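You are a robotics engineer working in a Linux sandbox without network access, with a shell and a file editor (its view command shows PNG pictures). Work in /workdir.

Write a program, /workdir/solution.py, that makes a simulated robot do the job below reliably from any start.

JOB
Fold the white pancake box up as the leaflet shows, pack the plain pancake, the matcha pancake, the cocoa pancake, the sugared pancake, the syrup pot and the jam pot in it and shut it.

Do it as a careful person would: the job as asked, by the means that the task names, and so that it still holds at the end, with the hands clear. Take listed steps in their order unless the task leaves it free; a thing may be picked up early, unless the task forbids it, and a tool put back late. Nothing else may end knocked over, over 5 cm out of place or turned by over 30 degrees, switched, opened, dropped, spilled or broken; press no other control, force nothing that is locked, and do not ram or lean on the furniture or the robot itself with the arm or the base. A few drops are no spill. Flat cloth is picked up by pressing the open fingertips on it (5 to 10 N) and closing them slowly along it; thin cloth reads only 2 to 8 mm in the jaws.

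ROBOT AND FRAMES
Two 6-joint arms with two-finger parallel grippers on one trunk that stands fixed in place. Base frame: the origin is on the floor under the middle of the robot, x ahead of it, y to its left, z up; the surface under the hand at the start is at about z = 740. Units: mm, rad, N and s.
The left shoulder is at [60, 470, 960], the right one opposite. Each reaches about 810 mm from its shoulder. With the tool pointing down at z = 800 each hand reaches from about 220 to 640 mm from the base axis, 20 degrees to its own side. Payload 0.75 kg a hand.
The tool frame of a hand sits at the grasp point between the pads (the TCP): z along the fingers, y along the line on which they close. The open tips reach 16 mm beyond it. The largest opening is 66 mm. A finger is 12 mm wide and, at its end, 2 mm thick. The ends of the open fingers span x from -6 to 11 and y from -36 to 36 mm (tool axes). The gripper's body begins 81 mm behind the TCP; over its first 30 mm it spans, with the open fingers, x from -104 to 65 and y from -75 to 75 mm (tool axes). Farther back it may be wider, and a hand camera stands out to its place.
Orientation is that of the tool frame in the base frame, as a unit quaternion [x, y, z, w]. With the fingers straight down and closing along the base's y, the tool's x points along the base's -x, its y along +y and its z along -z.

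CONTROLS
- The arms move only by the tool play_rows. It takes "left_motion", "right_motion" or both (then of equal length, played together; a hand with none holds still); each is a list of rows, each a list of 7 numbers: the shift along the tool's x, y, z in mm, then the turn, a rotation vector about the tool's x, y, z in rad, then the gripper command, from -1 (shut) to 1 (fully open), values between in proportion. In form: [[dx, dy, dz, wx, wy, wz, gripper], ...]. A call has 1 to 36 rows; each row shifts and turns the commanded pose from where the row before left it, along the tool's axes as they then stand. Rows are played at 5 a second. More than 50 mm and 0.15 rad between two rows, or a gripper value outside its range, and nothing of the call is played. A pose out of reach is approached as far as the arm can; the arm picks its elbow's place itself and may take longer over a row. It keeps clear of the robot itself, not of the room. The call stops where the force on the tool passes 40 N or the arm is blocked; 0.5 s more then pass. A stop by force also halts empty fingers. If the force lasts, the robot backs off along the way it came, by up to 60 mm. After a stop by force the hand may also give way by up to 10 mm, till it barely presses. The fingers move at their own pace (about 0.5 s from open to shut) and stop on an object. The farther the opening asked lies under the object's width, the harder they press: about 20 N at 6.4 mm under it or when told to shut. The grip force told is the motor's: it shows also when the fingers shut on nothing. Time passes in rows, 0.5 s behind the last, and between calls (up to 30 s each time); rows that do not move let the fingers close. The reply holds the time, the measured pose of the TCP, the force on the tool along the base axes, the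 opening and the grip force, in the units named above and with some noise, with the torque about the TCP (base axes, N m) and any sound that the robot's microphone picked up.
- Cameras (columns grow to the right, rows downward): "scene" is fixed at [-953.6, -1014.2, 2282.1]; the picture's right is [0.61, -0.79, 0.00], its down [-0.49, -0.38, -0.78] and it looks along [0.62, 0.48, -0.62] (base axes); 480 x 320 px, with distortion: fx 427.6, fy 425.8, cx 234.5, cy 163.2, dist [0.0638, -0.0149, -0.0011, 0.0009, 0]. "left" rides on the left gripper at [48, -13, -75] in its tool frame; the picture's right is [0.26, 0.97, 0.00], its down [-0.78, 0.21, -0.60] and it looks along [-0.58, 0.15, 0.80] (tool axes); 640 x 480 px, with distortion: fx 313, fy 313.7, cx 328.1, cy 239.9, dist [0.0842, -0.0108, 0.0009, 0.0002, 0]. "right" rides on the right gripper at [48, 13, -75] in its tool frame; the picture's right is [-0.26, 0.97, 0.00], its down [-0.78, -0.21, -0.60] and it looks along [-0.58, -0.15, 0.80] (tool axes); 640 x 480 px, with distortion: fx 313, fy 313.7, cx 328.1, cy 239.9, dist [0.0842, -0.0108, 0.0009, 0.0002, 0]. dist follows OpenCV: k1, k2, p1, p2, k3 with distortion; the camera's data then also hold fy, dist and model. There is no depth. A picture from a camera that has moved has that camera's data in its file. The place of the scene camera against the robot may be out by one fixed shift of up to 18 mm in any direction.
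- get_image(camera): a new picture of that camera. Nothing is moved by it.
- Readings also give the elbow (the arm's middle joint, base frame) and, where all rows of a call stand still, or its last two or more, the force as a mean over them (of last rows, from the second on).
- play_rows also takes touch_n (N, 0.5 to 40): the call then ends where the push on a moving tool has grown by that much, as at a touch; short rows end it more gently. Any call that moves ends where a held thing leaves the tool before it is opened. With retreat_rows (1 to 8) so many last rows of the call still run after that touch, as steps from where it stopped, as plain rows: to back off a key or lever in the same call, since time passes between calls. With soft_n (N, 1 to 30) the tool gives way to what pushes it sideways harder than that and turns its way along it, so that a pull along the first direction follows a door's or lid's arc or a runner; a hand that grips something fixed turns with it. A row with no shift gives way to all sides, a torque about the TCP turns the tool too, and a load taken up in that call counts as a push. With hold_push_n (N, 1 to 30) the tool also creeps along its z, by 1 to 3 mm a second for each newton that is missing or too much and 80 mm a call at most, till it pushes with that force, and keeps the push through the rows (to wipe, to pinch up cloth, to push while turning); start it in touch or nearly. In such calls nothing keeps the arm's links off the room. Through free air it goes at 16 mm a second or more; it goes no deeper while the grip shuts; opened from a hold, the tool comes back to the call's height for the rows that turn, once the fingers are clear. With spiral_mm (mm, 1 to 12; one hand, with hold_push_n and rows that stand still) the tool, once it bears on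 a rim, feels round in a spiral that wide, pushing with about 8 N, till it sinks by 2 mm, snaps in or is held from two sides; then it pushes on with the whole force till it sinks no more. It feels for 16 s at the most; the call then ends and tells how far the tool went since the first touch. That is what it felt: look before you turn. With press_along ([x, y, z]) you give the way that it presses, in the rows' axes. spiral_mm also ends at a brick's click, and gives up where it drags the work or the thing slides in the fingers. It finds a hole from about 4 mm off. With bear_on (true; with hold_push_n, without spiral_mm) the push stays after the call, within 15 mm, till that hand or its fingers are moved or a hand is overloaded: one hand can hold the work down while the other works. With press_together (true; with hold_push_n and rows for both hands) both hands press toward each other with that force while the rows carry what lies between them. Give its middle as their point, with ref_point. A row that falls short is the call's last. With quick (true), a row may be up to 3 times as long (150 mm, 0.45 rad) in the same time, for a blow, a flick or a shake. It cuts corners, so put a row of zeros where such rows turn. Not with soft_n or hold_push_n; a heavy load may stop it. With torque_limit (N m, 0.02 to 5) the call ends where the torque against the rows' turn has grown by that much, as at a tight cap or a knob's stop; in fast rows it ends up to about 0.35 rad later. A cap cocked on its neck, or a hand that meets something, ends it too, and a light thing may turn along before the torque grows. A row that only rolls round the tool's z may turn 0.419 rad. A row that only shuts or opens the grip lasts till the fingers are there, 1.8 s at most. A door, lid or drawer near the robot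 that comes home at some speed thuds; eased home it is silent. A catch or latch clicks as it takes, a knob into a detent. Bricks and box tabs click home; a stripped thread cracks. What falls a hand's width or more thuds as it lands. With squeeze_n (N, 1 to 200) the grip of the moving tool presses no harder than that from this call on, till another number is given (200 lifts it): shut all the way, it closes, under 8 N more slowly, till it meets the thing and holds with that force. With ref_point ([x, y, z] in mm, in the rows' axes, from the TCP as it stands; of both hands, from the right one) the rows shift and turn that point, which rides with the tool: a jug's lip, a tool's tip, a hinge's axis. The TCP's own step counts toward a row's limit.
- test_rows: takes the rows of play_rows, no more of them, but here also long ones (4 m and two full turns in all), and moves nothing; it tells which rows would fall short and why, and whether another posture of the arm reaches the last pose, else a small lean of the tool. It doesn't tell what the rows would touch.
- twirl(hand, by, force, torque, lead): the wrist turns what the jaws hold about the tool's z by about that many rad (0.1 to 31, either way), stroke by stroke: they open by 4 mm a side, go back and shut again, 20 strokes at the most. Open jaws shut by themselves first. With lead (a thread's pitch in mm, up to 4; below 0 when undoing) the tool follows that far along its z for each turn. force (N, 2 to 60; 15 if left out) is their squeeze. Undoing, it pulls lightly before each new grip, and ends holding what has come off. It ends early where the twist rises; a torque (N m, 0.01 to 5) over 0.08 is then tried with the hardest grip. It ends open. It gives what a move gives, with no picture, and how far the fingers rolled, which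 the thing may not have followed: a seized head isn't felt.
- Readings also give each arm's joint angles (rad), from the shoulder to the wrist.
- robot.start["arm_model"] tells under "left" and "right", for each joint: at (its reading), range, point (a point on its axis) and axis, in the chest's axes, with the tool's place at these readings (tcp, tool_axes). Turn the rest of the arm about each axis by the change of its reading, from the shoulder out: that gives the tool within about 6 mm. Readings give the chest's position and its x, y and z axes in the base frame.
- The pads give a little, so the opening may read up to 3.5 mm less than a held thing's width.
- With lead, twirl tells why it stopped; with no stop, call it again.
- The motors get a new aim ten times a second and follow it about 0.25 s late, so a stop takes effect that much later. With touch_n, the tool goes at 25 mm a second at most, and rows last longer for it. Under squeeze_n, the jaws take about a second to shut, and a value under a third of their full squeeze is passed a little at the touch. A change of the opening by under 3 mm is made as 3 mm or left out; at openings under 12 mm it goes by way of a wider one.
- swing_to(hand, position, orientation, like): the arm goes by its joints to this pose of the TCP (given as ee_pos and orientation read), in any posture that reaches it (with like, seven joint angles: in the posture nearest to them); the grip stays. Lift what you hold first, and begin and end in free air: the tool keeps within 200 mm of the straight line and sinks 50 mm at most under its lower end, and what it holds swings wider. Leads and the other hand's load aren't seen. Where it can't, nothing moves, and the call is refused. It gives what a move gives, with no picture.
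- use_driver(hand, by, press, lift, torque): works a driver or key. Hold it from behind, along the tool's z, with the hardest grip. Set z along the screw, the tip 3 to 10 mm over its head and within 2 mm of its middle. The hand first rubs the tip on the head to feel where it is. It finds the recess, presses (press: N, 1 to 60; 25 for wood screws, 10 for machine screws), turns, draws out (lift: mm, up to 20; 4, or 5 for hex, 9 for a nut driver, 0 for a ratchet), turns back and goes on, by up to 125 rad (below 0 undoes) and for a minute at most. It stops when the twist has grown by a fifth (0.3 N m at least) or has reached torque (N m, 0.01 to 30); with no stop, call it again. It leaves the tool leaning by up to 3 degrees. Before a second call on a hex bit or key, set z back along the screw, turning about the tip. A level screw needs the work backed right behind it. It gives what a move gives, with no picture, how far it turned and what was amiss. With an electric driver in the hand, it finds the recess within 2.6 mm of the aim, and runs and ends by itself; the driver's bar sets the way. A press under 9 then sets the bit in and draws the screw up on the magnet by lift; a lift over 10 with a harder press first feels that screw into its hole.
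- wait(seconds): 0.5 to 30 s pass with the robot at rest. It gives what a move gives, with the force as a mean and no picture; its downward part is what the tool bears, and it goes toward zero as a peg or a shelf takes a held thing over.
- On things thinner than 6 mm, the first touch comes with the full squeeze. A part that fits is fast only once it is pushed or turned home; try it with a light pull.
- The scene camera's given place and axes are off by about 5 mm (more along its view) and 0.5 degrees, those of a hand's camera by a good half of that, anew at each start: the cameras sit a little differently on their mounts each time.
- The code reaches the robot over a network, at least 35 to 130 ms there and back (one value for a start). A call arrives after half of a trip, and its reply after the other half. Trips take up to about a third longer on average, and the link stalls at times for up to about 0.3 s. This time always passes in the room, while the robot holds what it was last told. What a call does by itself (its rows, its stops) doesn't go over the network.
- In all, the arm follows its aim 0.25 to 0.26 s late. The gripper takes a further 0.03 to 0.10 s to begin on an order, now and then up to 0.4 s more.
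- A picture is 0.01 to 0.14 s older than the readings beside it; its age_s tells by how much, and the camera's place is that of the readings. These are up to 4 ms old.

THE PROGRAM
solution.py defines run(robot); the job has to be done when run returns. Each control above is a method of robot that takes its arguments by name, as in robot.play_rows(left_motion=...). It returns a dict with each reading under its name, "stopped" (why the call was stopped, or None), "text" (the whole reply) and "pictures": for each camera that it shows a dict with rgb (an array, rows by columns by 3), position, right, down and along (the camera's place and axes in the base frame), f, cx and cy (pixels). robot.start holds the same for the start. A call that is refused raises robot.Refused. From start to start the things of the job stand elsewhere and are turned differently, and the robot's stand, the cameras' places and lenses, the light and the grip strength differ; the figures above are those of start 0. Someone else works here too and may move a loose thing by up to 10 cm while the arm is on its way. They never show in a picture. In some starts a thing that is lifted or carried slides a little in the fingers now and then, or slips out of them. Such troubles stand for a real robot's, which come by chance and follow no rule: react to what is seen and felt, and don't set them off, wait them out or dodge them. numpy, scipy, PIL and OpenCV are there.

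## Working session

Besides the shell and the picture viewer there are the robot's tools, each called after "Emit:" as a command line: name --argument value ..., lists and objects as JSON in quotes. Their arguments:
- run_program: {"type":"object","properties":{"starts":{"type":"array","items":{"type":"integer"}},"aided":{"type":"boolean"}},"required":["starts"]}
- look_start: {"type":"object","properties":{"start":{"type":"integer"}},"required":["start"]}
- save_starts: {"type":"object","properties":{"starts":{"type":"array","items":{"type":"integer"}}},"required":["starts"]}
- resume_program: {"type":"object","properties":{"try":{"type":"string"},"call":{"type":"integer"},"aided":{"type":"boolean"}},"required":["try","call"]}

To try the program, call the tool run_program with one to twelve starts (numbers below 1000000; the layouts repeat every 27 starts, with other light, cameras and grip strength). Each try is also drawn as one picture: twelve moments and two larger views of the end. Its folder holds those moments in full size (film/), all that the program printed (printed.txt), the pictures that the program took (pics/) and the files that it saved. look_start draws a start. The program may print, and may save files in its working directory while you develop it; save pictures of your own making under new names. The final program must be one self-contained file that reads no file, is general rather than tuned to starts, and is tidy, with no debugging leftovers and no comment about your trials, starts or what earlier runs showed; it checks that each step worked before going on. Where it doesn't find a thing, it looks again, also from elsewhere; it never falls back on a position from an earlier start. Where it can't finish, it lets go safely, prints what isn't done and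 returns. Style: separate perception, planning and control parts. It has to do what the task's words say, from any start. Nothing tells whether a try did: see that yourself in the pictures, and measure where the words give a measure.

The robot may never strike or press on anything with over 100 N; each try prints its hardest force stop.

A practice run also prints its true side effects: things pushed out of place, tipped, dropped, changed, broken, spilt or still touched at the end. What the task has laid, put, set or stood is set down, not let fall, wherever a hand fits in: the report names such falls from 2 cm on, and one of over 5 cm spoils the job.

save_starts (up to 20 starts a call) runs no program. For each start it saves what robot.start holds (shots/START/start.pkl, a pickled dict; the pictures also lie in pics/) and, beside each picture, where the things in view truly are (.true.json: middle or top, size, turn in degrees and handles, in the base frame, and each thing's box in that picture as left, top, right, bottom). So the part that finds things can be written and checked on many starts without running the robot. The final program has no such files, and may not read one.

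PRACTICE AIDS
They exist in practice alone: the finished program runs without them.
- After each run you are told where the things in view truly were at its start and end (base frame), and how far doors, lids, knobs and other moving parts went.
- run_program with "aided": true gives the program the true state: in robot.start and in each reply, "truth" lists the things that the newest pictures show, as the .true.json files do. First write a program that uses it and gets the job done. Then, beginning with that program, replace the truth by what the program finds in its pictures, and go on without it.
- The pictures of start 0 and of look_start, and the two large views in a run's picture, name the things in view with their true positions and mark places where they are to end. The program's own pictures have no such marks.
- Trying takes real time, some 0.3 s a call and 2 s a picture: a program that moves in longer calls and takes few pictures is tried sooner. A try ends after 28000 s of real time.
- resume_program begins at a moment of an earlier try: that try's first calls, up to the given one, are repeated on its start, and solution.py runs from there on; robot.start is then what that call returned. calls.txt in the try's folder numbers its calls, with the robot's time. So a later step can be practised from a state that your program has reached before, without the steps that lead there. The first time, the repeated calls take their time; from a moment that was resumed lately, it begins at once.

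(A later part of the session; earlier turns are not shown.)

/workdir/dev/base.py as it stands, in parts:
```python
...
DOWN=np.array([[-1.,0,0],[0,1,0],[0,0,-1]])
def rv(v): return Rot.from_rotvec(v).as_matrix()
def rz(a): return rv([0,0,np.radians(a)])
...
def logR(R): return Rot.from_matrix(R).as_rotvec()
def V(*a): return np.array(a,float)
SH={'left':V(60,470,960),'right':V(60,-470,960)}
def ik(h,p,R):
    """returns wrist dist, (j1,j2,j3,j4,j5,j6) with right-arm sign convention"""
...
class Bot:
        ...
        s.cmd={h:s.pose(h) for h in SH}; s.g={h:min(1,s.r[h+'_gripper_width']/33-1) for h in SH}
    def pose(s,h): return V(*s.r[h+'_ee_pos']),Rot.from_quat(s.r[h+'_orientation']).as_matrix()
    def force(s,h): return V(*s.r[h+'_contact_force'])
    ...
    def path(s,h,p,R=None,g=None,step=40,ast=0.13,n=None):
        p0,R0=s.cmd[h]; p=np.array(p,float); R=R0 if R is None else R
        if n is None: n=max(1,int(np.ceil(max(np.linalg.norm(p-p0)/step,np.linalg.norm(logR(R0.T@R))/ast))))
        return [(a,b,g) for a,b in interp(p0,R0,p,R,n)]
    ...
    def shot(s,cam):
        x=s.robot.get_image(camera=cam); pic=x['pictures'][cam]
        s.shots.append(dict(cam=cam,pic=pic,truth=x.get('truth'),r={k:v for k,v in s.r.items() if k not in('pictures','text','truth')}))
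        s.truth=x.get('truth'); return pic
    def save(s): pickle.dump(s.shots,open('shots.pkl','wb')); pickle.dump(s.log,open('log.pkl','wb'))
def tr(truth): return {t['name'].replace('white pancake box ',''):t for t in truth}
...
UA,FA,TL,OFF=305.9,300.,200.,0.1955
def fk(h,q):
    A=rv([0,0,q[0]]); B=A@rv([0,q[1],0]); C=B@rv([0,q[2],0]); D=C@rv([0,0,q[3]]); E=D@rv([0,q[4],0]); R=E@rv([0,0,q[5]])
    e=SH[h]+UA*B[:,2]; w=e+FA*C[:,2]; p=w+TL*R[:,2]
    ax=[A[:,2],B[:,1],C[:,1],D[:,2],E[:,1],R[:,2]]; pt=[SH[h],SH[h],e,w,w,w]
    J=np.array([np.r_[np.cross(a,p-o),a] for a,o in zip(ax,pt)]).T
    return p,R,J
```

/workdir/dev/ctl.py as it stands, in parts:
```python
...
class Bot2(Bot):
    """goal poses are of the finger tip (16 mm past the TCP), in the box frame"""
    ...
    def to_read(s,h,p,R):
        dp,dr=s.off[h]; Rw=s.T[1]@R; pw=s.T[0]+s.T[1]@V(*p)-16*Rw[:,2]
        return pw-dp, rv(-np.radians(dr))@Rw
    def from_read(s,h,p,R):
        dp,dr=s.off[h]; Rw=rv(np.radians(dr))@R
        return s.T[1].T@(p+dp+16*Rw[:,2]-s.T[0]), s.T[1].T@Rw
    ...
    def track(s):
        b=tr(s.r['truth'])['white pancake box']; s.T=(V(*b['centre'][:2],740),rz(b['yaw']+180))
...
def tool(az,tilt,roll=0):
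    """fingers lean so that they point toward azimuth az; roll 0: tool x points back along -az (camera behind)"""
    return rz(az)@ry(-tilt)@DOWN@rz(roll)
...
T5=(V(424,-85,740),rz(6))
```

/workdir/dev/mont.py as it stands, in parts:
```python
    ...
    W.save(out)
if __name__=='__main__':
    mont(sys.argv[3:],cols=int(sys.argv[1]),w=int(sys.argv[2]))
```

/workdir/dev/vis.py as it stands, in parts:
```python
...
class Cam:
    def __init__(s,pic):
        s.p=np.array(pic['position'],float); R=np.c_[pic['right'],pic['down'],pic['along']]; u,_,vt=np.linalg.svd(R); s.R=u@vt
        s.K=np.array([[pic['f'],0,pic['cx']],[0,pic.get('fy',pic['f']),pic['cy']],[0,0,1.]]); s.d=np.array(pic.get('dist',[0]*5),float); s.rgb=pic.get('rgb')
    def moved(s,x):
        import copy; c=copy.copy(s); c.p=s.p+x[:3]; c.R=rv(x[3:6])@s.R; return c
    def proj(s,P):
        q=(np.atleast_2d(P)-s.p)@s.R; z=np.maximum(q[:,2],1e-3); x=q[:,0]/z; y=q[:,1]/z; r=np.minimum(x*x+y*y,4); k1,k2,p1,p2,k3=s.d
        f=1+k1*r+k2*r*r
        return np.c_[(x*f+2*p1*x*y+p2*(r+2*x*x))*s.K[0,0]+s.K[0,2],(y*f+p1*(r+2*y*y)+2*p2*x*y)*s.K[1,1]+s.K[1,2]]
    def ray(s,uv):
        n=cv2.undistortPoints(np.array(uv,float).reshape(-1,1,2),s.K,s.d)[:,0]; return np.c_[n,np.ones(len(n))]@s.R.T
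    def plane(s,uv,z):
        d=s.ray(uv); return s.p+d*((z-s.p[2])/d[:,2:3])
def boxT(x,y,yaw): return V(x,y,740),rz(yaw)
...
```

```bash
cd /workdir; dev/lg
```

```text
/workdir/runs/023_start5
--- 15 2 [-120 21.9 9.7] [-117.6 21.9 9.6] F [-6.6 -4.7 3.6] -0.0 [425, -86, 741] -174.0 0 
 5 2.0 rad 52.9 nrm -0.2 v -0.7 F [-4.2 0.2 -5.5] [425, -86, 741] -174.0 0 rs 2
 10 6.1 rad 53.1 nrm 0.0 v -0.7 F [-4.7 1.5 -5.1] [425, -86, 741] -174.0 0 rs 6
 16 0.3 rad 44.9 nrm 15.3 v -3.2 F [0 -1 -3.7] [425, -86, 741] -174.0 0 
--- 15 4 [-117.6 21.7 9.8] [-117.4 21.7 9.6] F [-9.7 -1.9 3.5] 0.0 [425, -86, 741] -174.0 0 
 5 0.6 rad 53.0 nrm -0.3 v -0.2 F [-7 0.3 -4] [425, -86, 741] -174.0 0 
 10 5.6 rad 53.0 nrm -0.3 v -0.4 F [-8.2 0.9 -5.3] [425, -86, 741] -174.0 0 rs 6
 16 11.2 rad 53.4 nrm -0.4 v -0.0 F [-7.9 1.8 -6] [425, -86, 741] -174.0 0 rs 11
 24 0.1 rad 40.5 nrm 22.4 v -5.2 F [-0.5 0 -3.4] [425, -86, 741] -174.0 0 
--- 15 6 [-120.8 21.8 9.9] [-117 19.9 9.8] F [-12.3 -2 2] 0.1 [425, -86, 741] -174.0 0 
 5 1.7 rad 53.2 nrm -0.3 v -0.9 F [-9.4 2.3 -3.3] [425, -87, 741] -174.0 0 rs 2
 10 5.1 rad 53.1 nrm -0.5 v -1.6 F [-10.4 0.5 -4.7] [425, -87, 741] -174.0 0 rs 5
 16 10.4 rad 52.7 nrm -0.7 v -2.0 F [-10.3 1.4 -4.4] [426, -87, 741] -173.0 0 rs 10
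 24 14.9 rad 52.6 nrm -0.5 v -4.1 F [-9.6 1.8 -6.6] [426, -88, 741] -173.0 0 rs 15
 32 21.3 rad 52.7 nrm -0.7 v -4.1 F [-12.2 -1.1 -3.8] [426, -88, 741] -173.0 0 rs 21
 40 30.5 rad 52.7 nrm -0.0 v -4.2 F [-12.9 -1.4 -0.9] [426, -88, 741] -173.0 0 rs 30
 50 44.6 rad 52.9 nrm 0.2 v -4.3 F [-11.9 -0.9 1.6] [426, -88, 741] -173.0 0 rs 45
```

```bash
cd /workdir; python3 - <<'E'
import pickle,json
s=pickle.load(open('shots/5/start.pkl','rb'))
for h in ('left','right'):
    m=s['arm_model'][h]
    print(h,m if h=='right' else '')
for i in range(27):
    t=json.load(open(f'shots/{i}/pics/000_scene.true.json'))
    t=t if isinstance(t,list) else t.get('things',t)
    b=[x for x in t if x['name']=='white pancake box']
    print(i,b[0]['centre'][:2] if b else None,(b[0]['yaw']+360)%360-180 if b else None,end=' | ')
E
cat > solution.py <<'E'
import sys; sys.path.insert(0,'/workdir/dev')
from ctl import *
def run(robot):
    Z={h:(np.zeros(3),np.zeros(3)) for h in SH}
    b=Bot2(robot,T5,Z); b.track(); c=b.T[0].copy(); b.T=(V(0,0,740),np.eye(3)); b.rep=lambda *a:None
    rng=np.random.default_rng(1)
    PARK={'left':V(300,450,260),'right':V(300,-500,260)}
    for h in ('right','left'):
        n=0
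        while n<28:
            p=V(rng.uniform(280,520),c[1]+(rng.uniform(-300,150) if h=='right' else rng.uniform(-50,220)),rng.uniform(110,250))
            a0=np.degrees(np.arctan2(p[1]-SH[h][1],p[0]-60)); az=a0+rng.uniform(-100,100); tilt=rng.uniform(0,45)
            R=tool(az,tilt,az-a0+rng.uniform(-140,140))
            d,q=ik(h,*b.to_read(h,p,R))
            if d>590 or d<260 or q[4]>2.0 or q[4]<0.3 or abs(q[5])>2.8: continue
            n+=1
            q0=ik(h,*b.des[h])[1]; k=int(max(abs(q-q0))/0.1)+2
            b.run({h:[b.from_read(h,*fk(h,q0+(q-q0)*t)[:2])+(66,) for t in np.linspace(0,1,k)[1:]]})
            b.r=robot.wait(seconds=0.7)
            b.shot(h); b.shots[-1]['dir']=b.dir[h].copy()
        q0=ik(h,*b.des[h])[1]; q=ik(h,*b.to_read(h,PARK[h],DOWN))[1]
        b.run({h:[b.from_read(h,*fk(h,q0+(q-q0)*t)[:2])+(66,) for t in np.linspace(0,1,30)[1:]]})
    b.shot('scene')
    b.save()
E
```

```text
left 
right {'at': [1.09711, 0.59952, 0.0, 0.67893, 0.0007, 1.87588, 1.09607], 'range': [[-3.05433, 3.05433], [-1.81514, 1.22173], [0.0, 0.0], [0.03491, 3.10669], [-3.05433, 3.05433], [-1.8326, 2.19911], [-3.05433, 3.05433]], 'point': [[60.0, -470.0, -48.1], [60.0, -470.0, 0.0], [60.0, -470.0, 0.0], [159.7, -275.6, 214.1], [247.0, -105.2, 271.7], [290.7, -20.0, 300.5], [290.0, -21.1, 195.8]], 'axis': [[0.0, 0.0, 1.0], [-0.8899, 0.4562, 0.0], [0.0, 0.0, 0.0], [-0.8899, 0.4562, 0.0], [0.4368, 0.8521, 0.2881], [-0.89, 0.456, 0.0007], [-0.0065, -0.0111, -0.9999]], 'slides': [False, False, False, False, False, False, False], 'tcp': [289.5, -22.2, 100.8], 'tool_axes': [[-1.0, -0.0004, 0.0057], [-0.0005, 0.9999, -0.0111], [-0.0057, -0.0111, -0.9999]]}
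0 [356.0, -38.0] 17.0 | 1 [429.0, -114.0] -17.0 | 2 [415.0, -110.0] -15.0 | 3 [466.0, -124.0] 0.0 | 4 [425.0, -184.0] 3.0 | 5 [424.0, -85.0] 6.0 | 6 [363.0, -101.0] -2.0 | 7 [350.0, -173.0] 16.0 | 8 [459.0, -165.0] 10.0 | 9 [374.0, -129.0] -19.0 | 10 [447.0, -142.0] 16.0 | 11 [336.0, -52.0] 6.0 | 12 [351.0, -54.0] 19.0 | 13 [469.0, -175.0] -13.0 | 14 [434.0, -145.0] 33.0 | 15 [338.0, -91.0] 18.0 | 16 [341.0, -123.0] -13.0 | 17 [412.0, -64.0] 27.0 | 18 [346.0, -86.0] -11.0 | 19 [352.0, -153.0] 2.0 | 20 [389.0, -113.0] 23.0 | 21 [423.0, -127.0] 13.0 | 22 [333.0, -94.0] 3.0 | 23 [449.0, -184.0] 7.0 | 24 [396.0, -61.0] -4.0 | 25 [470.0, -176.0] 12.0 | 26 [421.0, -189.0] -38.0 | 
```

Emit:
run_program --starts '[5,1]' --aided true

```text
start 5: the program ran to its end; ended at 328 s after 176 calls; force stops 0; side effects: none; picture: runs/024_start5/film.png
truly, at the start (base frame, mm): white pancake box middle [424.0, -85.0, 741.0], turned -174.0 degrees; plain pancake middle [354.0, 323.0, 756.0], turned 93.0 degrees; white pancake box inside top [424.0, -87.0, 743.0], turned -174.0 degrees; matcha pancake middle [358.0, 237.0, 756.0], turned 173.0 degrees; cocoa pancake middle [444.0, 327.0, 756.0], turned -107.0 degrees; sugared pancake middle [448.0, 242.0, 756.0], turned -27.0 degrees; syrup pot middle [533.0, 332.0, 756.0], turned -87.0 degrees; jam pot middle [538.0, 246.0, 756.0], turned -87.0 degrees; steel tray middle [448.0, 285.0, 746.0], turned -87.0 degrees; white pancake box right front ear middle [286.0, 8.0, 741.0], turned to -0.0 degrees (shut 90.0, open 0.0); white pancake box right side middle [297.0, -99.0, 741.0], turned to 0.0 degrees (shut 90.0, open 0.0); white pancake box front wall middle [413.0, 22.0, 741.0], turned to -0.0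 degrees (shut 90.0, open 0.0); white pancake box wall top middle [410.0, 52.0, 741.0], turned to -0.0 degrees (shut 90.0, open 0.0); white pancake box inner wall middle [407.0, 81.0, 741.0], turned to -0.0 degrees (shut 90.0, open 0.0); white pancake box right back ear middle [308.0, -206.0, 741.0], turned to 0.0 degrees (shut 90.0, open 0.0); white pancake box back wall middle [436.0, -193.0, 741.0], turned to -0.0 degrees (shut 90.0, open 0.0)
truly, at the end (base frame, mm): white pancake box middle [424.0, -85.0, 741.0], turned -174.0 degrees; plain pancake middle [354.0, 323.0, 756.0], turned 93.0 degrees; white pancake box inside top [424.0, -87.0, 743.0], turned -174.0 degrees; matcha pancake middle [358.0, 237.0, 756.0], turned 173.0 degrees; cocoa pancake middle [444.0, 327.0, 756.0], turned -107.0 degrees; sugared pancake middle [448.0, 242.0, 756.0], turned -27.0 degrees; syrup pot middle [533.0, 332.0, 756.0], turned -87.0 degrees; jam pot middle [538.0, 246.0, 756.0], turned -87.0 degrees; white pancake box right lid wing middle [330.0, -311.0, 741.0], turned to 0.0 degrees (shut 90.0, open 0.0); white pancake box lid flap middle [456.0, -393.0, 741.0], turned to 0.0 degrees (shut 90.0, open 0.0); steel tray middle [448.0, 285.0, 746.0], turned -87.0 degrees; white pancake box lid middle [446.0, -295.0, 741.0], turned to 0.0 degrees (shut 90.0, open 0.0); white pancake box back wall middle [436.0, -193.0, 741.0], turned to -0.0 degrees (shut 90.0, open 0.0); white pancake box left lid wing middle [563.0, -287.0, 741.0], turned to 0.0 degrees (shut 90.0, open 0.0)
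truly, parts that move: white pancake box right front ear turns from 90 (shut) to 0 (open) degrees: -0 at the start, -0 to -0 on the way, -0 at the end; white pancake box right side turns from 90 (shut) to 0 (open) degrees: 0 at the start, 0 to 0 on the way, 0 at the end; white pancake box front wall turns from 90 (shut) to 0 (open) degrees: -0 at the start, -0 to -0 on the way, -0 at the end; white pancake box wall top turns from 90 (shut) to 0 (open) degrees: -0 at the start, -0 to -0 on the way, -0 at the end; white pancake box inner wall turns from 90 (shut) to 0 (open) degrees: -0 at the start, -0 to -0 on the way, -0 at the end; white pancake box right back ear turns from 90 (shut) to 0 (open) degrees: 0 at the start, 0 to 0 on the way, 0 at the end; white pancake box back wall turns from 90 (shut) to 0 (open) degrees: -0 at the start, -0 to -0 on the way, -0 at the end; white pancake box left back ear turns from 90 (shut) to 0 (open) degrees: 0 at the start, 0 to 0 on the way, 0 at the end

start 1: the program ran to its end; ended at 337 s after 177 calls; force stops 0; side effects: none; picture: runs/024_start1/film.png
truly, at the start (base frame, mm): white pancake box middle [429.0, -114.0, 741.0], turned 163.0 degrees; plain pancake middle [493.0, 210.0, 756.0], turned -92.0 degrees; white pancake box inside top [428.0, -115.0, 743.0], turned 163.0 degrees; matcha pancake middle [496.0, 296.0, 756.0], turned -12.0 degrees; cocoa pancake middle [403.0, 213.0, 756.0], turned 68.0 degrees; sugared pancake middle [406.0, 299.0, 756.0], turned 148.0 degrees; syrup pot middle [313.0, 216.0, 756.0], turned 88.0 degrees; jam pot middle [316.0, 302.0, 756.0], turned 88.0 degrees; white pancake box right front ear middle [337.0, 26.0, 741.0], turned to -0.0 degrees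 (shut 90.0, open 0.0); white pancake box right side middle [306.0, -76.0, 741.0], turned to 0.0 degrees (shut 90.0, open 0.0); white pancake box front wall middle [460.0, -10.0, 741.0], turned to -0.0 degrees (shut 90.0, open 0.0); white pancake box wall top middle [469.0, 19.0, 741.0], turned to -0.0 degrees (shut 90.0, open 0.0); white pancake box inner wall middle [477.0, 47.0, 741.0], turned to -0.0 degrees (shut 90.0, open 0.0); steel tray middle [402.0, 256.0, 746.0], turned 88.0 degrees; white pancake box right back ear middle [275.0, -179.0, 741.0], turned to 0.0 degrees (shut 90.0, open 0.0); white pancake box back wall middle [397.0, -217.0, 741.0], turned to -0.0 degrees (shut 90.0, open 0.0)
truly, at the end (base frame, mm): white pancake box middle [429.0, -114.0, 741.0], turned 163.0 degrees; plain pancake middle [493.0, 210.0, 756.0], turned -92.0 degrees; white pancake box inside top [428.0, -115.0, 743.0], turned 163.0 degrees; matcha pancake middle [496.0, 296.0, 756.0], turned -12.0 degrees; cocoa pancake middle [403.0, 213.0, 756.0], turned 68.0 degrees; sugared pancake middle [406.0, 299.0, 756.0], turned 148.0 degrees; syrup pot middle [313.0, 216.0, 756.0], turned 88.0 degrees; jam pot middle [316.0, 302.0, 756.0], turned 88.0 degrees; white pancake box lid flap middle [339.0, -410.0, 741.0], turned to 0.0 degrees (shut 90.0, open 0.0); white pancake box lid middle [367.0, -316.0, 741.0], turned to 0.0 degrees (shut 90.0, open 0.0); white pancake box right lid wing middle [254.0, -285.0, 741.0], turned to 0.0 degrees (shut 90.0, open 0.0); steel tray middle [402.0, 256.0, 746.0], turned 88.0 degrees; white pancake box left lid wing middle [479.0, -353.0, 741.0], turned to 0.0 degrees (shut 90.0, open 0.0); white pancake box back wall middle [397.0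, -217.0, 741.0], turned to -0.0 degrees (shut 90.0, open 0.0); white pancake box right back ear middle [275.0, -179.0, 741.0], turned to 0.0 degrees (shut 90.0, open 0.0); white pancake box left back ear middle [520.0, -254.0, 741.0], turned to 0.0 degrees (shut 90.0, open 0.0)
truly, parts that move: white pancake box right front ear turns from 90 (shut) to 0 (open) degrees: -0 at the start, -0 to -0 on the way, -0 at the end; white pancake box right side turns from 90 (shut) to 0 (open) degrees: 0 at the start, 0 to 0 on the way, 0 at the end; white pancake box front wall turns from 90 (shut) to 0 (open) degrees: -0 at the start, -0 to -0 on the way, -0 at the end; white pancake box wall top turns from 90 (shut) to 0 (open) degrees: -0 at the start, -0 to -0 on the way, -0 at the end; white pancake box inner wall turns from 90 (shut) to 0 (open) degrees: -0 at the start, -0 to -0 on the way, -0 at the end; white pancake box right back ear turns from 90 (shut) to 0 (open) degrees: 0 at the start, 0 to 0 on the way, 0 at the end; white pancake box back wall turns from 90 (shut) to 0 (open) degrees: -0 at the start, -0 to -0 on the way, -0 at the end; white pancake box left back ear turns from 90 (shut) to 0 (open) degrees: 0 at the start, 0 to 0 on the way, 0 at the end
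```

```bash
cd /workdir; dev/lg 6 260 30
```

```text
/workdir/runs/024_start5
```

View /tmp/a.png

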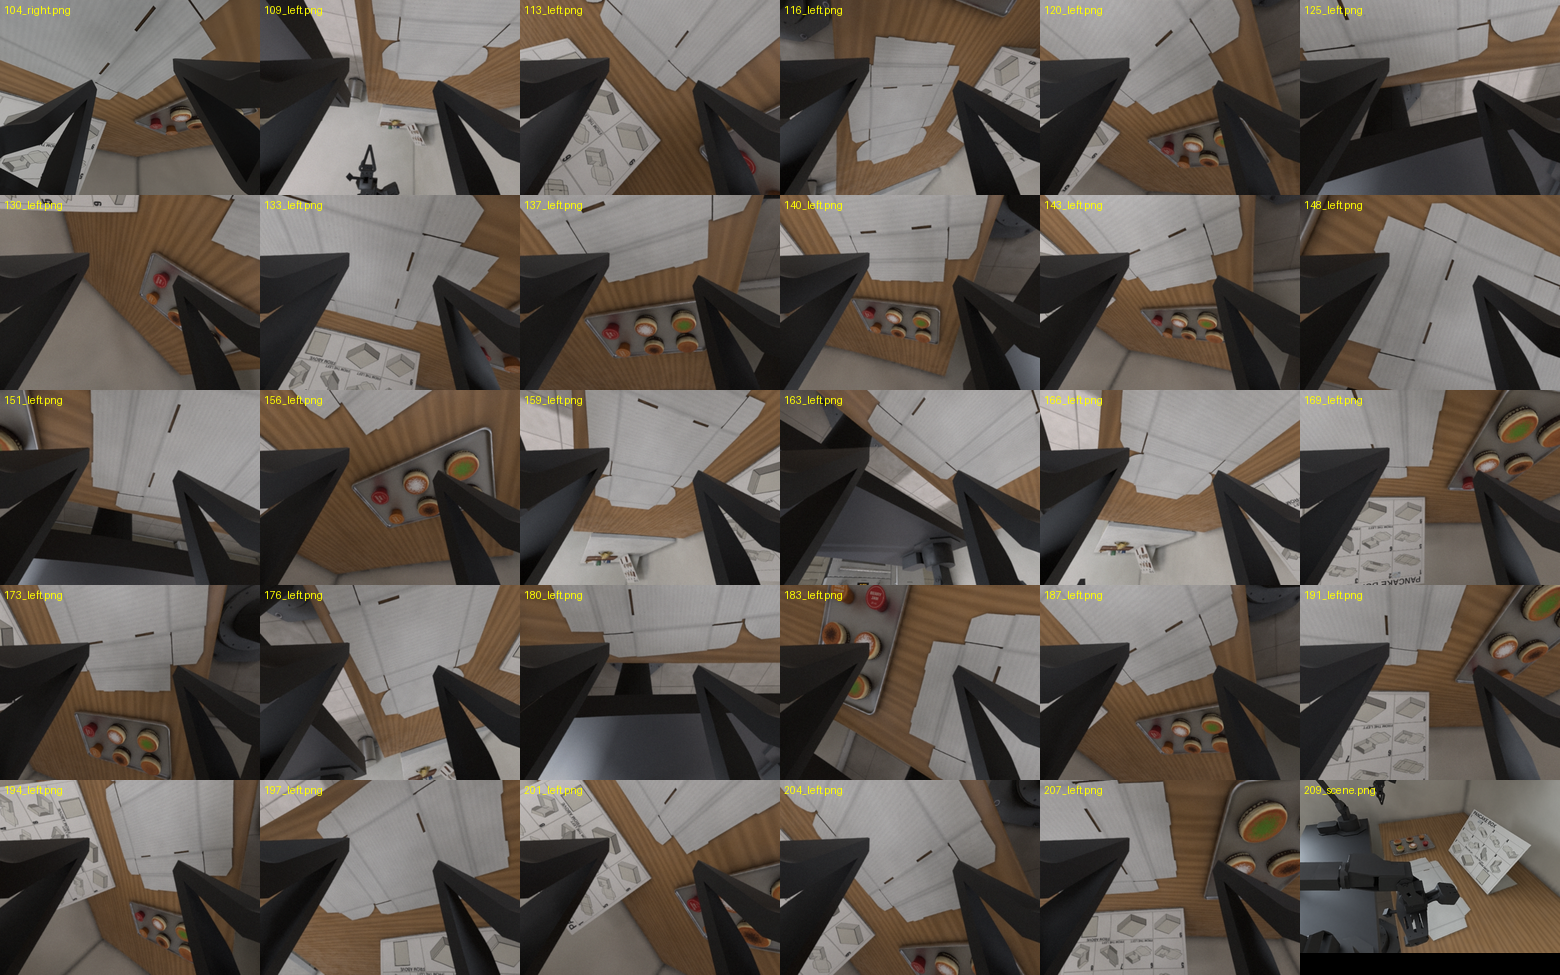

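```bash
cd /workdir/dev; cat > cal0.py <<'E'
from vis import *
import sys
run=sys.argv[1]
S=pickle.load(open(f'../runs/{run}/shots.pkl','rb')); S=[s for s in S if s['cam']!='scene']
b=[tr(s['truth']).get('white pancake box') for s in S]; b=[x for x in b if x][0]
T=boxT(*b['centre'][:2],b['yaw']+180)
half=[(0,191.5),(36,191.5),(39,194.5),(70,194.5),(73,191.5),(98,191.5),(98,141),(101,141),(101,138),(103,138),(143,138),(153,119),(153,80),(154.6,78),(154.6,-78),(153,-80),(153,-119),(143,-138),(103,-138),(97,-139),(112,-144),(125,-156),(135,-172),(143,-192),(143,-266),(97,-283),(97,-287.6),(93,-287.6),(81,-333),(0,-333)]
poly=np.array(half+[(-u,v) for u,v in half[-2:0:-1]])
def samples(poly,step=5,sign=1):
    P=[];N=[]
    for a,b in zip(poly,np.roll(poly,-1,0)):
        L=np.linalg.norm(b-a)
        if L<12: continue
        t=(b-a)/L
        for s in np.arange(4,L-3,step): P.append(a+t*s); N.append([-t[1]*sign,t[0]*sign])
    return np.array(P),np.array(N)
P,N=samples(poly)
fm={}
for h in SH:
    m=np.max([cv2.GaussianBlur(s['pic']['rgb'],(0,0),1.5)[...,0] for s in S if s['cam']==h],0)<110
    fm[h]=cv2.dilate(m.astype(np.uint8),np.ones((7,7)))
def W(P,z=3): return np.c_[P,np.broadcast_to(z,len(P))]@T[1].T+T[0]
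def q6(s): return np.delete(s['r'][s['cam']+'_joint angles'],2)
for h in SH:
    X=[];E=[]
    for s in S:
        if s['cam']!=h: continue
        c=Cam(s['pic']); p=V(*s['r'][h+'_ee_pos']); R=Rot.from_quat(s['r'][h+'_orientation']).as_matrix()
        X.append(np.r_[R.T@(c.p-p),np.degrees(logR(R.T@c.R))]); pf,Rf,_=fk(h,q6(s)); E.append(np.r_[pf-p,np.degrees(logR(Rf@R.T))])
    with np.printoptions(precision=2): print(h,np.mean(X,0),np.std(X,0),'fk',np.mean(E,0),np.std(E,0))
print(S[0]['pic']['position'],S[0]['pic']['right'],S[0]['r']['right_joint angles'],S[0]['r']['right_orientation'])
def edges(c,h,rng):
    sig=cv2.GaussianBlur(c.rgb[...,2].astype(np.float32),(0,0),0.8); d=np.arange(-rng,rng+.01,0.125 if rng<5 else 0.25)
    uv=c.proj(W((P[:,None]+N[:,None]*d[None,:,None]).reshape(-1,2))).reshape(len(P),-1,2)
    ok=((uv>2)&(uv<[637,477])).all((1,2))&(map_coordinates(fm[h],[uv[...,1],uv[...,0]],order=0).max(1)==0)
    v=map_coordinates(sig,[uv[...,1],uv[...,0]],order=3); g=-np.gradient(v,axis=1); k=g.argmax(1); ok&=(k>0)&(k<len(d)-1)
    return np.where(ok)[0],uv[np.arange(len(P)),k][ok]
out=[]
for s in S:
    c0=Cam(s['pic']); x=np.zeros(6); h=s['cam']
    for rng in(25,15,8,4,3,3):
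        ok,tgt=edges(c0.moved(x),h,rng)
        if len(ok)<25: break
        def res(x):
            q=(c0.moved(x).plane(tgt,743)-T[0])@T[1]; return np.r_[((q[:,:2]-P[ok])*N[ok]).sum(1),x[:3]/20,x[3:]/0.2]
        r=least_squares(res,x,loss='soft_l1',f_scale=0.5,x_scale=[1,1,1,.01,.01,.01]); x=r.x
    if len(ok)<25: continue
    c=c0.moved(x); p=V(*s['r'][h+'_ee_pos']); R=Rot.from_quat(s['r'][h+'_orientation']).as_matrix()
    pt=c.p+rv(x[3:])@(p-c0.p); e=np.percentile(abs(r.fun),80)
    q=q6(s); dq=np.linalg.solve(fk(h,q)[2],np.r_[pt-p,x[3:]])
    if len(sys.argv)>2: print(h[0],len(ok),'%.2f'%e,'d',pt-p,'dq',np.degrees(dq),'q',np.degrees(q).astype(int))
    if e<1: out.append(dict(h=h,q=q,p=p,R=R,c=c0,x=x,ok=ok,tgt=tgt,dir=s['dir']))
pickle.dump(dict(out=out,P=P,N=N,T=T,fm=fm,poly=poly),open(f'/tmp/{run}.pkl','wb')); print(len(out))
E
python3 cal0.py 024_start5 v | tr -s ' ' | head -33; python3 cal0.py 024_start1
```

```text
left [ 48.26 -12.57 -74.41 -31.21 -23.92 72.32] [0.44 0.5 0.19 0.07 0.08 0.05] fk [-21.88 869.19 38.05 18.33 0.01 -36.05] [ 6.26 119.42 8.79 38.35 0.08 89.96]
right [ 48.28 12.69 -74.77 -25.72 -33.3 100.7 ] [0.3 0.25 0.18 0.1 0.08 0.07] fk [-39. -30.01 23.92 -0.01 0.01 0.03] [12.08 13.22 16.08 0.06 0.08 0.07]
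[ 407.8 -164.2 990.5] [-0.1 0.9 -0.5] [0.801, 0.654, 0.0, 1.11, -0.552, 1.587, 0.468] [-0.182, 0.94, -0.279, 0.08]
r 55 0.64 d [-2.7 16.6 -4.4] dq [ 2.7 1.1 -0.1 -2.4 -1.1 5. ] q [ 45 37 63 -31 90 26]
r 77 0.25 d [-4.9 5.4 3. ] dq [ 1.4 -1.5 1.9 -1.5 -2.9 2.9] q [ 56 35 66 -1 72 -26]
r 107 0.62 d [-4.2 7.8 7.3] dq [ 2.5 -1.8 0.6 -1.5 -0.8 3.6] q [ 48 -8 122 -21 56 156]
r 102 0.63 d [-2. -4.4 3.2] dq [ 0.1 -2.7 2. -0.9 -2.6 1.9] q [ 7 0 117 30 56 87]
r 138 0.52 d [-8.5 11.8 0.1] dq [ 2.7 -0.2 0.5 -1.5 -1.6 3.6] q [ 69 16 99 -29 72 124]
r 95 0.65 d [-10.4 0.2 6.1] dq [ 1.5 -4.4 4.2 -1.6 -4.2 2.1] q [ 29 -1 111 0 47 70]
r 192 0.50 d [-5.1 8.5 -0.3] dq [ 2. -1.1 1.7 -2.1 -3.6 3.1] q [57 31 63 7 81 81]
r 210 1.30 d [ 5. -0.6 14.7] dq [ 1.4 -1.3 -3.1 -2.5 1.6 7.7] q [ -2 -7 125 39 74 -49]
r 139 1.47 d [ 34.5 -35.6 4.7] dq [-13.3 12.9 -9.7 -0.4 11.4 -11.9] q [ -6 -16 139 45 51 -111]
r 113 0.62 d [-4.8 7.9 -0.3] dq [ 2. -1.2 1.6 -1.6 -3.3 3.4] q [50 22 75 6 83 -8]
r 86 0.49 d [1.5 5.6 6.3] dq [ 0.6 -1.5 1.1 -0.5 -2.5 1.7] q [ 44 40 55 -28 93 129]
r 116 0.38 d [0.2 6.8 8. ] dq [ 1.4 -1.1 0. -1. -0.6 2. ] q [ 23 13 91 -17 72 -37]
r 98 0.55 d [-2.4 12.1 5.1] dq [ 2.8 -0.8 0.2 -1.9 -0.6 4.8] q [ 29 19 93 -12 71 -11]
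r 76 0.26 d [-1.8 1. 1.9] dq [ 1.5 -1.5 1.1 -2.2 -2.7 3.5] q [ 45 12 108 33 48 -50]
r 87 0.37 d [-8.3 7.2 8.3] dq [ 2.1 -1.7 1.8 -2.7 -1.7 3.6] q [ 46 28 67 -16 64 -74]
r 71 0.38 d [0.7 2.5 7. ] dq [ 0.1 -2.2 2. 0.1 -3.1 1.2] q [ 28 33 73 -12 74 82]
r 55 0.61 d [-5.4 5.5 9.6] dq [ 0.6 -2.6 1.1 1.7 -0.9 -0.7] q [ 26 2 123 -22 28 10]
r 72 0.51 d [0. 2. 5.5] dq [-0.1 -1.6 1.9 0.4 -2.9 0.1] q [ 55 36 56 -10 70 -30]
r 108 1.17 d [ -1.9 24.6 -12.4] dq [10.1 5.7 -1.3 -9.9 -1.1 18.7] q [ 43 -6 131 -14 46 38]
r 96 0.42 d [-1.2 3.5 4.8] dq [ 1. -1.4 1.3 -1.5 -2.2 2.3] q [ 39 28 87 0 55 -101]
r 61 0.56 d [-1.2 -0.9 1.5] dq [ 0.7 -2.1 3. -1.2 -3.8 1.8] q [ 44 36 69 22 64 -113]
r 73 0.40 d [ 1.9 14. -6.4] dq [ 3.3 0.5 0.2 -4.8 -3.1 6.5] q [28 37 64 5 76 62]
r 83 0.44 d [ 4.6 8.5 -4.1] dq [ 2.6 2.1 -2.3 -3.5 -0.3 5.7] q [ 35 9 114 20 54 112]
r 148 0.42 d [-4.6 10.4 5. ] dq [ 1.9 -0.8 0.8 -2.1 -2.2 3.1] q [ 51 30 70 -13 66 132]
r 97 0.50 d [0.8 4.3 1.2] dq [ 0.8 -1.1 1.4 -0.9 -2.8 1.6] q [ 35 31 75 0 72 -55]
r 53 0.34 d [ 2.9 24.6 8.6] dq [ 7.6 0.5 -3.6 -16.5 -1.8 20.7] q [ 17 9 101 24 39 14]
r 79 0.38 d [-7.6 6.4 3. ] dq [ 1.9 -1.4 2.2 -2.4 -3.4 4. ] q [55 30 85 -4 48 -2]
l 139 0.79 d [-0.5 -4. -3.7] dq [-0.1 -0.9 2.3 0.5 -2.1 -1.3] q [ 59 29 77 23 43 -48]
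l 84 0.25 d [ 1.5 -2.8 -7.6] dq [-0.5 -0.1 1.8 1.1 -1.8 -2.7] q [34 33 68 31 59 47]
l 256 0.88 d [ 0.4 -6.4 -4.8] dq [ 0.1 -0.7 2.2 -1.8 -1.5 1.9] q [ 66 9 105 -25 58 -7]
left [ 49.11 -12.92 -73.77 -31.15 -23.97  72.47] [0.51 0.67 0.23 0.08 0.08 0.06] fk [-21.35 911.21  39.8   23.9   -0.01 -28.77] [  7.5  136.51   8.61  38.59   0.1   87.89]
right [ 48.23  12.64 -74.77 -25.68 -33.36 100.85] [0.28 0.25 0.22 0.08 0.08 0.05] fk [-40.15 -28.56  22.49   0.    -0.     0.03] [11.49 14.97 16.64  0.06  0.07  0.07]
[ 408.4 -192.6  986.3] [-0.   0.9 -0.5] [0.756, 0.588, 0.0, 1.241, -0.555, 1.532, 0.51] [-0.158, 0.944, -0.281, 0.076]
40
```

```bash
cd /workdir/dev; sed -i "s/^def q6(s):.*/def q6(s): return np.delete(s['r'][s['cam']+'_joint angles'],2)*(V(-1,1,1,-1,1,-1) if s['cam']=='left' else 1)+V(0,OFF,-OFF,0,0,0)/" cal0.py; python3 cal0.py 024_start5; python3 cal0.py 024_start1
cat > cal1.py <<'E'
from vis import *
import sys,copy
np.set_printoptions(precision=2)
D=pickle.load(open(f'/tmp/{sys.argv[1]}.pkl','rb')); P,N,T0=D['P'],D['N'],D['T']
def grav(h,q):
    p,R,J=fk(h,q); w=p-200*R[:,2]; e=SH[h]+rv([0,0,q[0]])@rv([0,q[1],0])[:,2]*305.9
    pts=[SH[h],SH[h],e,w,w,w]; t=np.zeros(6)
    for m,c,n in ((0.8,SH[h]+(e-SH[h])*0.7,2),(0.7,e+(w-e)*0.6,3),(1.0,w+R[:,2]*85,6)):
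        for i in range(n): t[i]+=J[3:,i]@np.cross(c-pts[i],[0,0,-9.81*m])/1000
    return t
X={}
for h in SH:
    O=[o for o in D['out'] if o['h']==h]
    X[h]=np.mean([np.r_[fk(h,o['q'])[1].T@(o['c'].p-fk(h,o['q'])[0]),logR(fk(h,o['q'])[1].T@o['c'].R)] for o in O],0)
for o in D['out']: o['g']=grav(o['h'],o['q'])
GR={'off':[3]*6,'eye':[4,4,4,.5,.5,.5],'sag':[1,1,1,3,3,1],'back':[1]*6,'gsign':[1]*6,'base':[5,5,5,1,1,1],'gain':[2]*6,'sin':[1]*6,'cos':[1]*6,'len':[3]*3+[1e-3]*3}
def cam(o,a):
    h=o['h']; z=np.zeros(6); G=lambda k:a.get(k,z)
    dq=G('off')+G('sag')*o['g']+G('back')*o['dir']+G('gsign')*np.tanh(o['g']/0.1)+G('gain')*o['q']+G('sin')*np.sin(o['q'])+G('cos')*np.cos(o['q'])
    q=o['q']+np.radians(dq); p,R,_=fk(h,q); B=rv(np.radians(G('base')[3:])); p=SH[h]+B@(p-SH[h])+G('base')[:3]; R=B@R
    c=copy.copy(o['c']); c.p=p+R@(X[h][:3]+G('eye')[:3]); c.R=R@rv(np.radians(G('eye')[3:]))@rv(X[h][3:]); return c,p,R
for keys in (['off'],['off','eye'],['off','eye','sag'],['off','eye','sag','back'],['off','eye','sag','gsign'],['off','eye','sag','base'],['off','eye','sag','gain'],['off','eye','sag','back','gsign','gain','sin','cos']):
    n=6*len(keys)
    def unpack(x): return {h:{k:x[3+i*n+6*j:3+i*n+6*j+6]*GR[k] for j,k in enumerate(keys)} for i,h in enumerate(SH)}
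    for o in D['out']:
        if 'n' not in o: o['n']=o['c'].ray(o['tgt'])@o['c'].R
    def res(x):
        A=unpack(x); Tp=T0[0]+V(x[0],x[1],0)*.3; TR=rz(x[2]*.3)@T0[1]; r=[]
        for o in D['out']:
            c=cam(o,A[o['h']])[0]; d=o['n']@c.R.T; t=(743-c.p[2])/d[:,2:3]; q=(c.p+d*t-Tp)@TR; r.append(((q[:,:2]-P[o['ok']])*N[o['ok']]).sum(1))
        return np.r_[np.concatenate(r),x]
    r=least_squares(res,np.zeros(3+2*n),loss='soft_l1',f_scale=1,max_nfev=12); A=unpack(r.x)
    print(keys,'res50/80/95',np.percentile(abs(r.fun),[50,80,95]),r.x[:3]*.3)
    if len(keys) in (3,4):
        for h in SH: print('   ',h,*[A[h][k] for k in (keys if len(keys)==3 else keys[3:])])
E
time python3 cal1.py 024_start5 | tr -s ' '
```

```text
left [ 48.26 -12.57 -74.41 -31.21 -23.92  72.32] [0.44 0.5  0.19 0.07 0.08 0.05] fk [ 0.07  0.09 -0.24  0.02 -0.01 -0.06] [0.25 0.25 0.3  0.06 0.07 0.07]
right [ 48.28  12.69 -74.77 -25.72 -33.3  100.7 ] [0.3  0.25 0.18 0.1  0.08 0.07] fk [-0.11 -0.06 -0.12 -0.01  0.01  0.03] [0.28 0.22 0.35 0.06 0.08 0.07]
[ 407.8 -164.2  990.5] [-0.1  0.9 -0.5] [0.801, 0.654, 0.0, 1.11, -0.552, 1.587, 0.468] [-0.182, 0.94, -0.279, 0.08]
51
left [ 49.11 -12.92 -73.77 -31.15 -23.97  72.47] [0.51 0.67 0.23 0.08 0.08 0.06] fk [ 0.1  -0.01 -0.02  0.01 -0.01 -0.03] [0.34 0.26 0.48 0.09 0.07 0.07]
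right [ 48.23  12.64 -74.77 -25.68 -33.36 100.85] [0.28 0.25 0.22 0.08 0.08 0.05] fk [-0.05  0.03 -0.09  0.   -0.    0.03] [0.22 0.29 0.33 0.06 0.07 0.07]
[ 408.4 -192.6  986.3] [-0.   0.9 -0.5] [0.756, 0.588, 0.0, 1.241, -0.555, 1.532, 0.51] [-0.158, 0.944, -0.281, 0.076]
40
['off'] res50/80/95 [1.26 2.4 3.89] [3.25 3.08 0.27]
['off', 'eye'] res50/80/95 [0.67 1.39 2.35] [3.5 2.41 0.28]
['off', 'eye', 'sag'] res50/80/95 [0.61 1.31 2.19] [2.83 1.88 0.27]
 left [ 0.06 0.92 -1.1 0.83 -0.46 -0.47] [-2.43 0.24 0.39 0.14 0.08 -0.01] [-0. -0.02 0.19 -0.3 -0.63 -0. ]
 right [ 0.76 -0.26 1.22 -1.11 -2.9 1.49] [ 1.7 -0.14 -7. -0.27 -0.17 0.04] [-0. 0.05 -0.18 -0.29 -0.16 0. ]
['off', 'eye', 'sag', 'back'] res50/80/95 [0.57 1.27 2.16] [ 0.49 -0.02 0.22]
 left [-0.03 0.02 0.01 0.01 0.02 0.06]
 right [ 0.07 -0.02 -0.07 -0.01 -0.03 0.04]
['off', 'eye', 'sag', 'gsign'] res50/80/95 [0.6 1.33 2.26] [0.81 0.27 0.17]
 left [-0. 0.1 -0.12 -0.04 0.17 -0. ]
 right [ 0. -0.1 0.18 -0.03 0.13 0. ]
['off', 'eye', 'sag', 'base'] res50/80/95 [0.44 0.98 1.72] [ 0.02 -0. 0.04]
 left [-1.67 -2.49 -3.97 0.35 -0.59 -0.02]
 right [-5.7 3.14 -5.64 -0.58 -0.3 0.04]
['off', 'eye', 'sag', 'gain'] res50/80/95 [0.59 1.28 2.18] [2.99 2.04 0.3 ]
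 left [ 0.04 0.16 0.08 0.25 -0.04 0.07]
 right [-0.06 -1.89 0.26 -0.83 0.65 0.03]
['off', 'eye', 'sag', 'back', 'gsign', 'gain', 'sin', 'cos'] res50/80/95 [0.48 1.06 1.95] [ 1.39 -0.03 0.18]
real	0m56.134s
user	1m1.747s
sys	0m0.231s
```

```bash
cd /workdir/dev; cat > cal2.py <<'E'
from vis import *
import sys,copy
np.set_printoptions(precision=2)
half=[(0,191.5),(36,191.5),(39,194.5),(70,194.5),(73,191.5),(98,191.5),(98,141),(101,141),(101,138),(103,138),(143,138),(153,119),(153,80),(154.6,78),(154.6,-78),(153,-80),(153,-119),(143,-138),(103,-138),(97,-139),(112,-144),(125,-156),(135,-172),(143,-192),(143,-266),(97,-283),(97,-287.6),(93,-287.6),(81,-333),(0,-333)]
slot=[(38,72),(74,72),(74,78),(38,78),(38,72)]
P=[];N=[];ID=[];segs=list(zip(half,half[1:]))+list(zip(slot,slot[1:]))
for k,(a,b) in enumerate(segs):
    a,b=V(*a),V(*b); L=np.linalg.norm(b-a); t=(b-a)/L
    if L<12 and k<29: continue
    for s in np.linspace(3,L-3,max(1,int(L/5))):
        for m in (1,-1): P.append((a+t*s)*[m,1]); N.append([-t[1]*m,t[0]]); ID.append(k)
P,N,ID=map(np.array,(P,N,ID))
def q6(s): return np.delete(s['r'][s['cam']+'_joint angles'],2)*(V(-1,1,1,-1,1,-1) if s['cam']=='left' else 1)+V(0,OFF,-OFF,0,0,0)
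def grav(h,q):
    p,R,J=fk(h,q); w=p-200*R[:,2]; e=SH[h]+rv([0,0,q[0]])@rv([0,q[1],0])[:,2]*305.9
    pts=[SH[h],SH[h],e,w,w,w]; t=np.zeros(6)
    for m,c,n in ((0.8,SH[h]+(e-SH[h])*0.7,2),(0.7,e+(w-e)*0.6,3),(1.0,w+R[:,2]*85,6)):
        for i in range(n): t[i]+=J[3:,i]@np.cross(c-pts[i],[0,0,-9.81*m])/1000
    return t
GR={'off':[3]*6,'eye':[4,4,4,.5,.5,.5],'sag':[1,1,1,3,3,1],'back':[1]*6,'gsign':[1]*6,'base':[5,5,5,1,1,1],'gain':[2]*6,'sin':[1]*6,'cos':[1]*6,'lens':[.01,.01,.01,1e-6,1e-6,1e-6]}
def load(run):
    S=pickle.load(open(f'../runs/{run}/shots.pkl','rb')); S=[s for s in S if s['cam']!='scene']
    b=[tr(s['truth']).get('white pancake box') for s in S]; b=[x for x in b if x][0]
    D=pickle.load(open(f'/tmp/{run}.pkl','rb'))
    O=[dict(h=s['cam'],q=q6(s),c=Cam(s['pic']),dir=s['dir'],g=grav(s['cam'],q6(s)),fm=D['fm'][s['cam']],sig=cv2.GaussianBlur(s['pic']['rgb'][...,2].astype(np.float32),(0,0),0.8)) for s in S]
    for o in O: o['fk']=fk(o['h'],o['q'])
    return O,boxT(*b['centre'][:2],b['yaw']+180),D
def cam(o,a):
    h=o['h']; z=np.zeros(6); G=lambda k:a.get(k,z)
    dq=G('off')+G('sag')*o['g']+G('back')*o['dir']+G('gsign')*np.tanh(o['g']/0.1)+G('gain')*o['q']+G('sin')*np.sin(o['q'])+G('cos')*np.cos(o['q'])
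    p,R,_=fk(h,o['q']+np.radians(dq)); B=rv(np.radians(G('base')[3:])); p=SH[h]+B@(p-SH[h])+G('base')[:3]; R=B@R
    p0,R0,_=o['fk']; c=copy.copy(o['c']); c.p=p+R@(R0.T@(c.p-p0)+G('eye')[:3]); c.R=R@rv(np.radians(G('eye')[3:]))@R0.T@c.R
    c.K=c.K.copy(); c.K[0,0]*=1+G('lens')[0]; c.K[1,1]*=1+G('lens')[0]+G('lens')[1]*.2; c.d=c.d+V(G('lens')[2],0,0,0,0)
    return c
def edges(o,c,T,rng,so):
    d=np.arange(-rng,rng+.01,0.125 if rng<5 else 0.25); Q=((P+N*so[ID,None])[:,None]+N[:,None]*d[None,:,None]).reshape(-1,2)
    uv=c.proj(np.c_[Q,np.full(len(Q),3)]@T[1].T+T[0]).reshape(len(P),-1,2)
    ok=((uv>2)&(uv<[637,477])).all((1,2))&(map_coordinates(o['fm'],[uv[...,1],uv[...,0]],order=0).max(1)==0)
    v=map_coordinates(o['sig'],[uv[...,1],uv[...,0]],order=1); v=cv2.GaussianBlur(v,(0,0),sigmaX=3,sigmaY=1e-3); g=-np.gradient(v,axis=1); k=g.argmax(1); ok&=(k>2)&(k<len(d)-3)&(v.max(1)>1.35*v.min(1))
    o['ok']=np.where(ok)[0]; o['tgt']=uv[np.arange(len(P)),k][ok]
def fit(O,T0,keys,x=None,rngs=(3,3,2.5),so=None,free=True,prev=None):
    n=6*len(keys); ns=len(segs); x=np.zeros(3+2*n+ns); so=np.zeros(ns) if so is None else so
    if prev:
        for i,h in enumerate(SH):
            for j,k in enumerate(keys):
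                if k in prev[h]: x[3+i*n+6*j:9+i*n+6*j]=prev[h][k]/GR[k]
        x[:3]=prev['box']
    un=lambda x,i:{k:x[3+i*n+6*j:9+i*n+6*j]*GR[k] for j,k in enumerate(keys)}
    TT=lambda x:(T0[0]+V(x[0],x[1],0)*.3,rz(x[2]*.3)@T0[1])
    def res(o,x,i):
        T=TT(x); q=(cam(o,un(x,i)).plane(o['tgt'],743)-T[0])@T[1]; return ((q[:,:2]-P[o['ok']])*N[o['ok']]).sum(1)-(so+x[-ns:])[ID[o['ok']]]
    for rng in rngs:
        H=np.eye(len(x)); g=x.copy(); allr=[]
        for o in O:
            i=list(SH).index(o['h']); edges(o,cam(o,un(x,i)),TT(x),rng,so+x[-ns:])
            if len(o['ok'])<5: continue
            r=res(o,x,i); J=np.zeros((len(r),len(x)))
            for j in [0,1,2,*range(3+i*n,3+i*n+n)]:
                y=x.copy(); y[j]+=1e-3; J[:,j]=(res(o,y,i)-r)/1e-3
            if free and rng<5: J[np.arange(len(r)),len(x)-ns+ID[o['ok']]]=-1
            w=1/(1+(r/(rng/5))**2); H+=J.T@(J*w[:,None]); g+=J.T@(w*r); allr.append(r)
        x-=np.linalg.solve(H,g)
    A={h:un(x,i) for i,h in enumerate(SH)}; A['box']=x[:3]
    print(keys,'res50/80/95',np.percentile(abs(np.concatenate(allr)),[50,80,95]),len(np.concatenate(allr)),x[:3]*.3)
    return A,so+x[-ns:],TT(x)
if __name__=='__main__':
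    O,T0,D=load(sys.argv[1]); K=['off','eye','base']
    A,so,T=fit(O,T0,K,rngs=(25,25,18,12,8,5,4,3,3,2.5))
    for h in SH: print('   ',h,*A[h].values())
    for extra in (['lens'],['sag'],['back'],['gain'],['sag','lens','back','gain','sin','cos']):
        B,s2,T=fit(O,T0,K+extra,so=so,prev=A)
        for h in SH: print('   ',h,*[B[h][k] for k in (extra if len(extra)==1 else K+extra[:3])])
    print([(segs[k][0],round(s2[k],1)) for k in range(len(segs)) if abs(s2[k])>0.01].__repr__().replace('np.float64',''))
    pickle.dump((O,B,T,s2),open('/tmp/fit.pkl','wb'))
E
time python3 cal2.py 024_start5 | tr -s ' '
```

```text
['off', 'eye', 'base'] res50/80/95 [0.25 0.38 0.88] 6730 [0.03 0. 0.08]
 left [-0.18 0.67 0.15 0.75 -0.81 -0.53] [-2.39 0.68 4.08 0.13 0.03 -0.04] [-2.29 -1.26 1. -0.02 -0.67 -0.02]
 right [ 0.31 0.26 0.41 -1.01 -2.91 1.48] [ 1.43 0.36 -3.91 -0.25 -0.14 -0.03] [-7.15 0.62 0.86 -0.09 -0.44 0.03]
['off', 'eye', 'base', 'lens'] res50/80/95 [0.25 0.38 0.88] 6728 [0.03 0. 0.08]
 left [ 0. -0. -0. 0. 0. 0.]
 right [0. 0. 0. 0. 0. 0.]
['off', 'eye', 'base', 'sag'] res50/80/95 [0.13 0.38 0.88] 6726 [0.03 0. 0.07]
 left [ 0. 0. 0.03 -0.05 0.04 0. ]
 right [ 0. 0. -0.04 -0.05 -0. 0. ]
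['off', 'eye', 'base', 'back'] res50/80/95 [0.13 0.38 0.88] 6727 [0.03 0. 0.07]
 left [ 0. 0. 0. 0.02 0. -0. ]
 right [0.01 0.02 0.01 0. 0.02 0.02]
['off', 'eye', 'base', 'gain'] res50/80/95 [0.13 0.38 0.88] 6729 [0.03 0. 0.07]
 left [ 0.09 -0. -0.05 0.05 -0.04 0.01]
 right [ 0.07 0.08 0.06 -0. 0.04 0.01]
['off', 'eye', 'base', 'sag', 'lens', 'back', 'gain', 'sin', 'cos'] res50/80/95 [0.13 0.37 0.87] 6732 [ 0.03 -0. 0.07]
 left [ 0.06 0.13 0.02 0.57 -0.44 -0.51] [-2.07 0.65 3.95 0.14 0.04 -0.02] [-2.84 -0.76 1.71 -0.16 -0.72 0.01] [0. 0.09 0.04 0.02 0.11 0. ] [ 0. -0. 0. 0. 0. 0.] [0. 0. 0.01 0.01 0.01 0. ]
 right [-0.19 -0.07 0.08 -0.93 -2.32 1.45] [ 1.65 0.53 -4.52 -0.23 -0.13 0.03] [-6.85 0.77 0.61 -0.08 -0.44 -0.02] [ 0. 0.02 -0.05 -0.28 0.05 0. ] [0. 0. 0. 0. 0. 0.] [ 0.01 0.02 0.01 0. -0. 0.02]
[((0, 191.5), (1.3)), ((39, 194.5), (1.3)), ((73, 191.5), (1.3)), ((98, 191.5), (-0.3)), ((103, 138), (0.4)), ((143, 138), (-0.1)), ((153, 119), (-0.0)), ((154.6, 78), (0.3)), ((153, -80), (0.0)), ((153, -119), (0.1)), ((143, -138), (0.7)), ((97, -139), (-1.5)), ((112, -144), (-2.0)), ((125, -156), (-2.1)), ((135, -172), (-1.0)), ((143, -192), (-0.6)), ((143, -266), (-1.2)), ((93, -287.6), (-0.1)), ((81, -333), (0.4)), ((38, 72), (0.9)), ((74, 72), (-0.3)), ((74, 78), (0.8)), ((38, 78), (-0.1))]
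real	0m22.906s
user	0m30.733s
sys	0m1.028s
```

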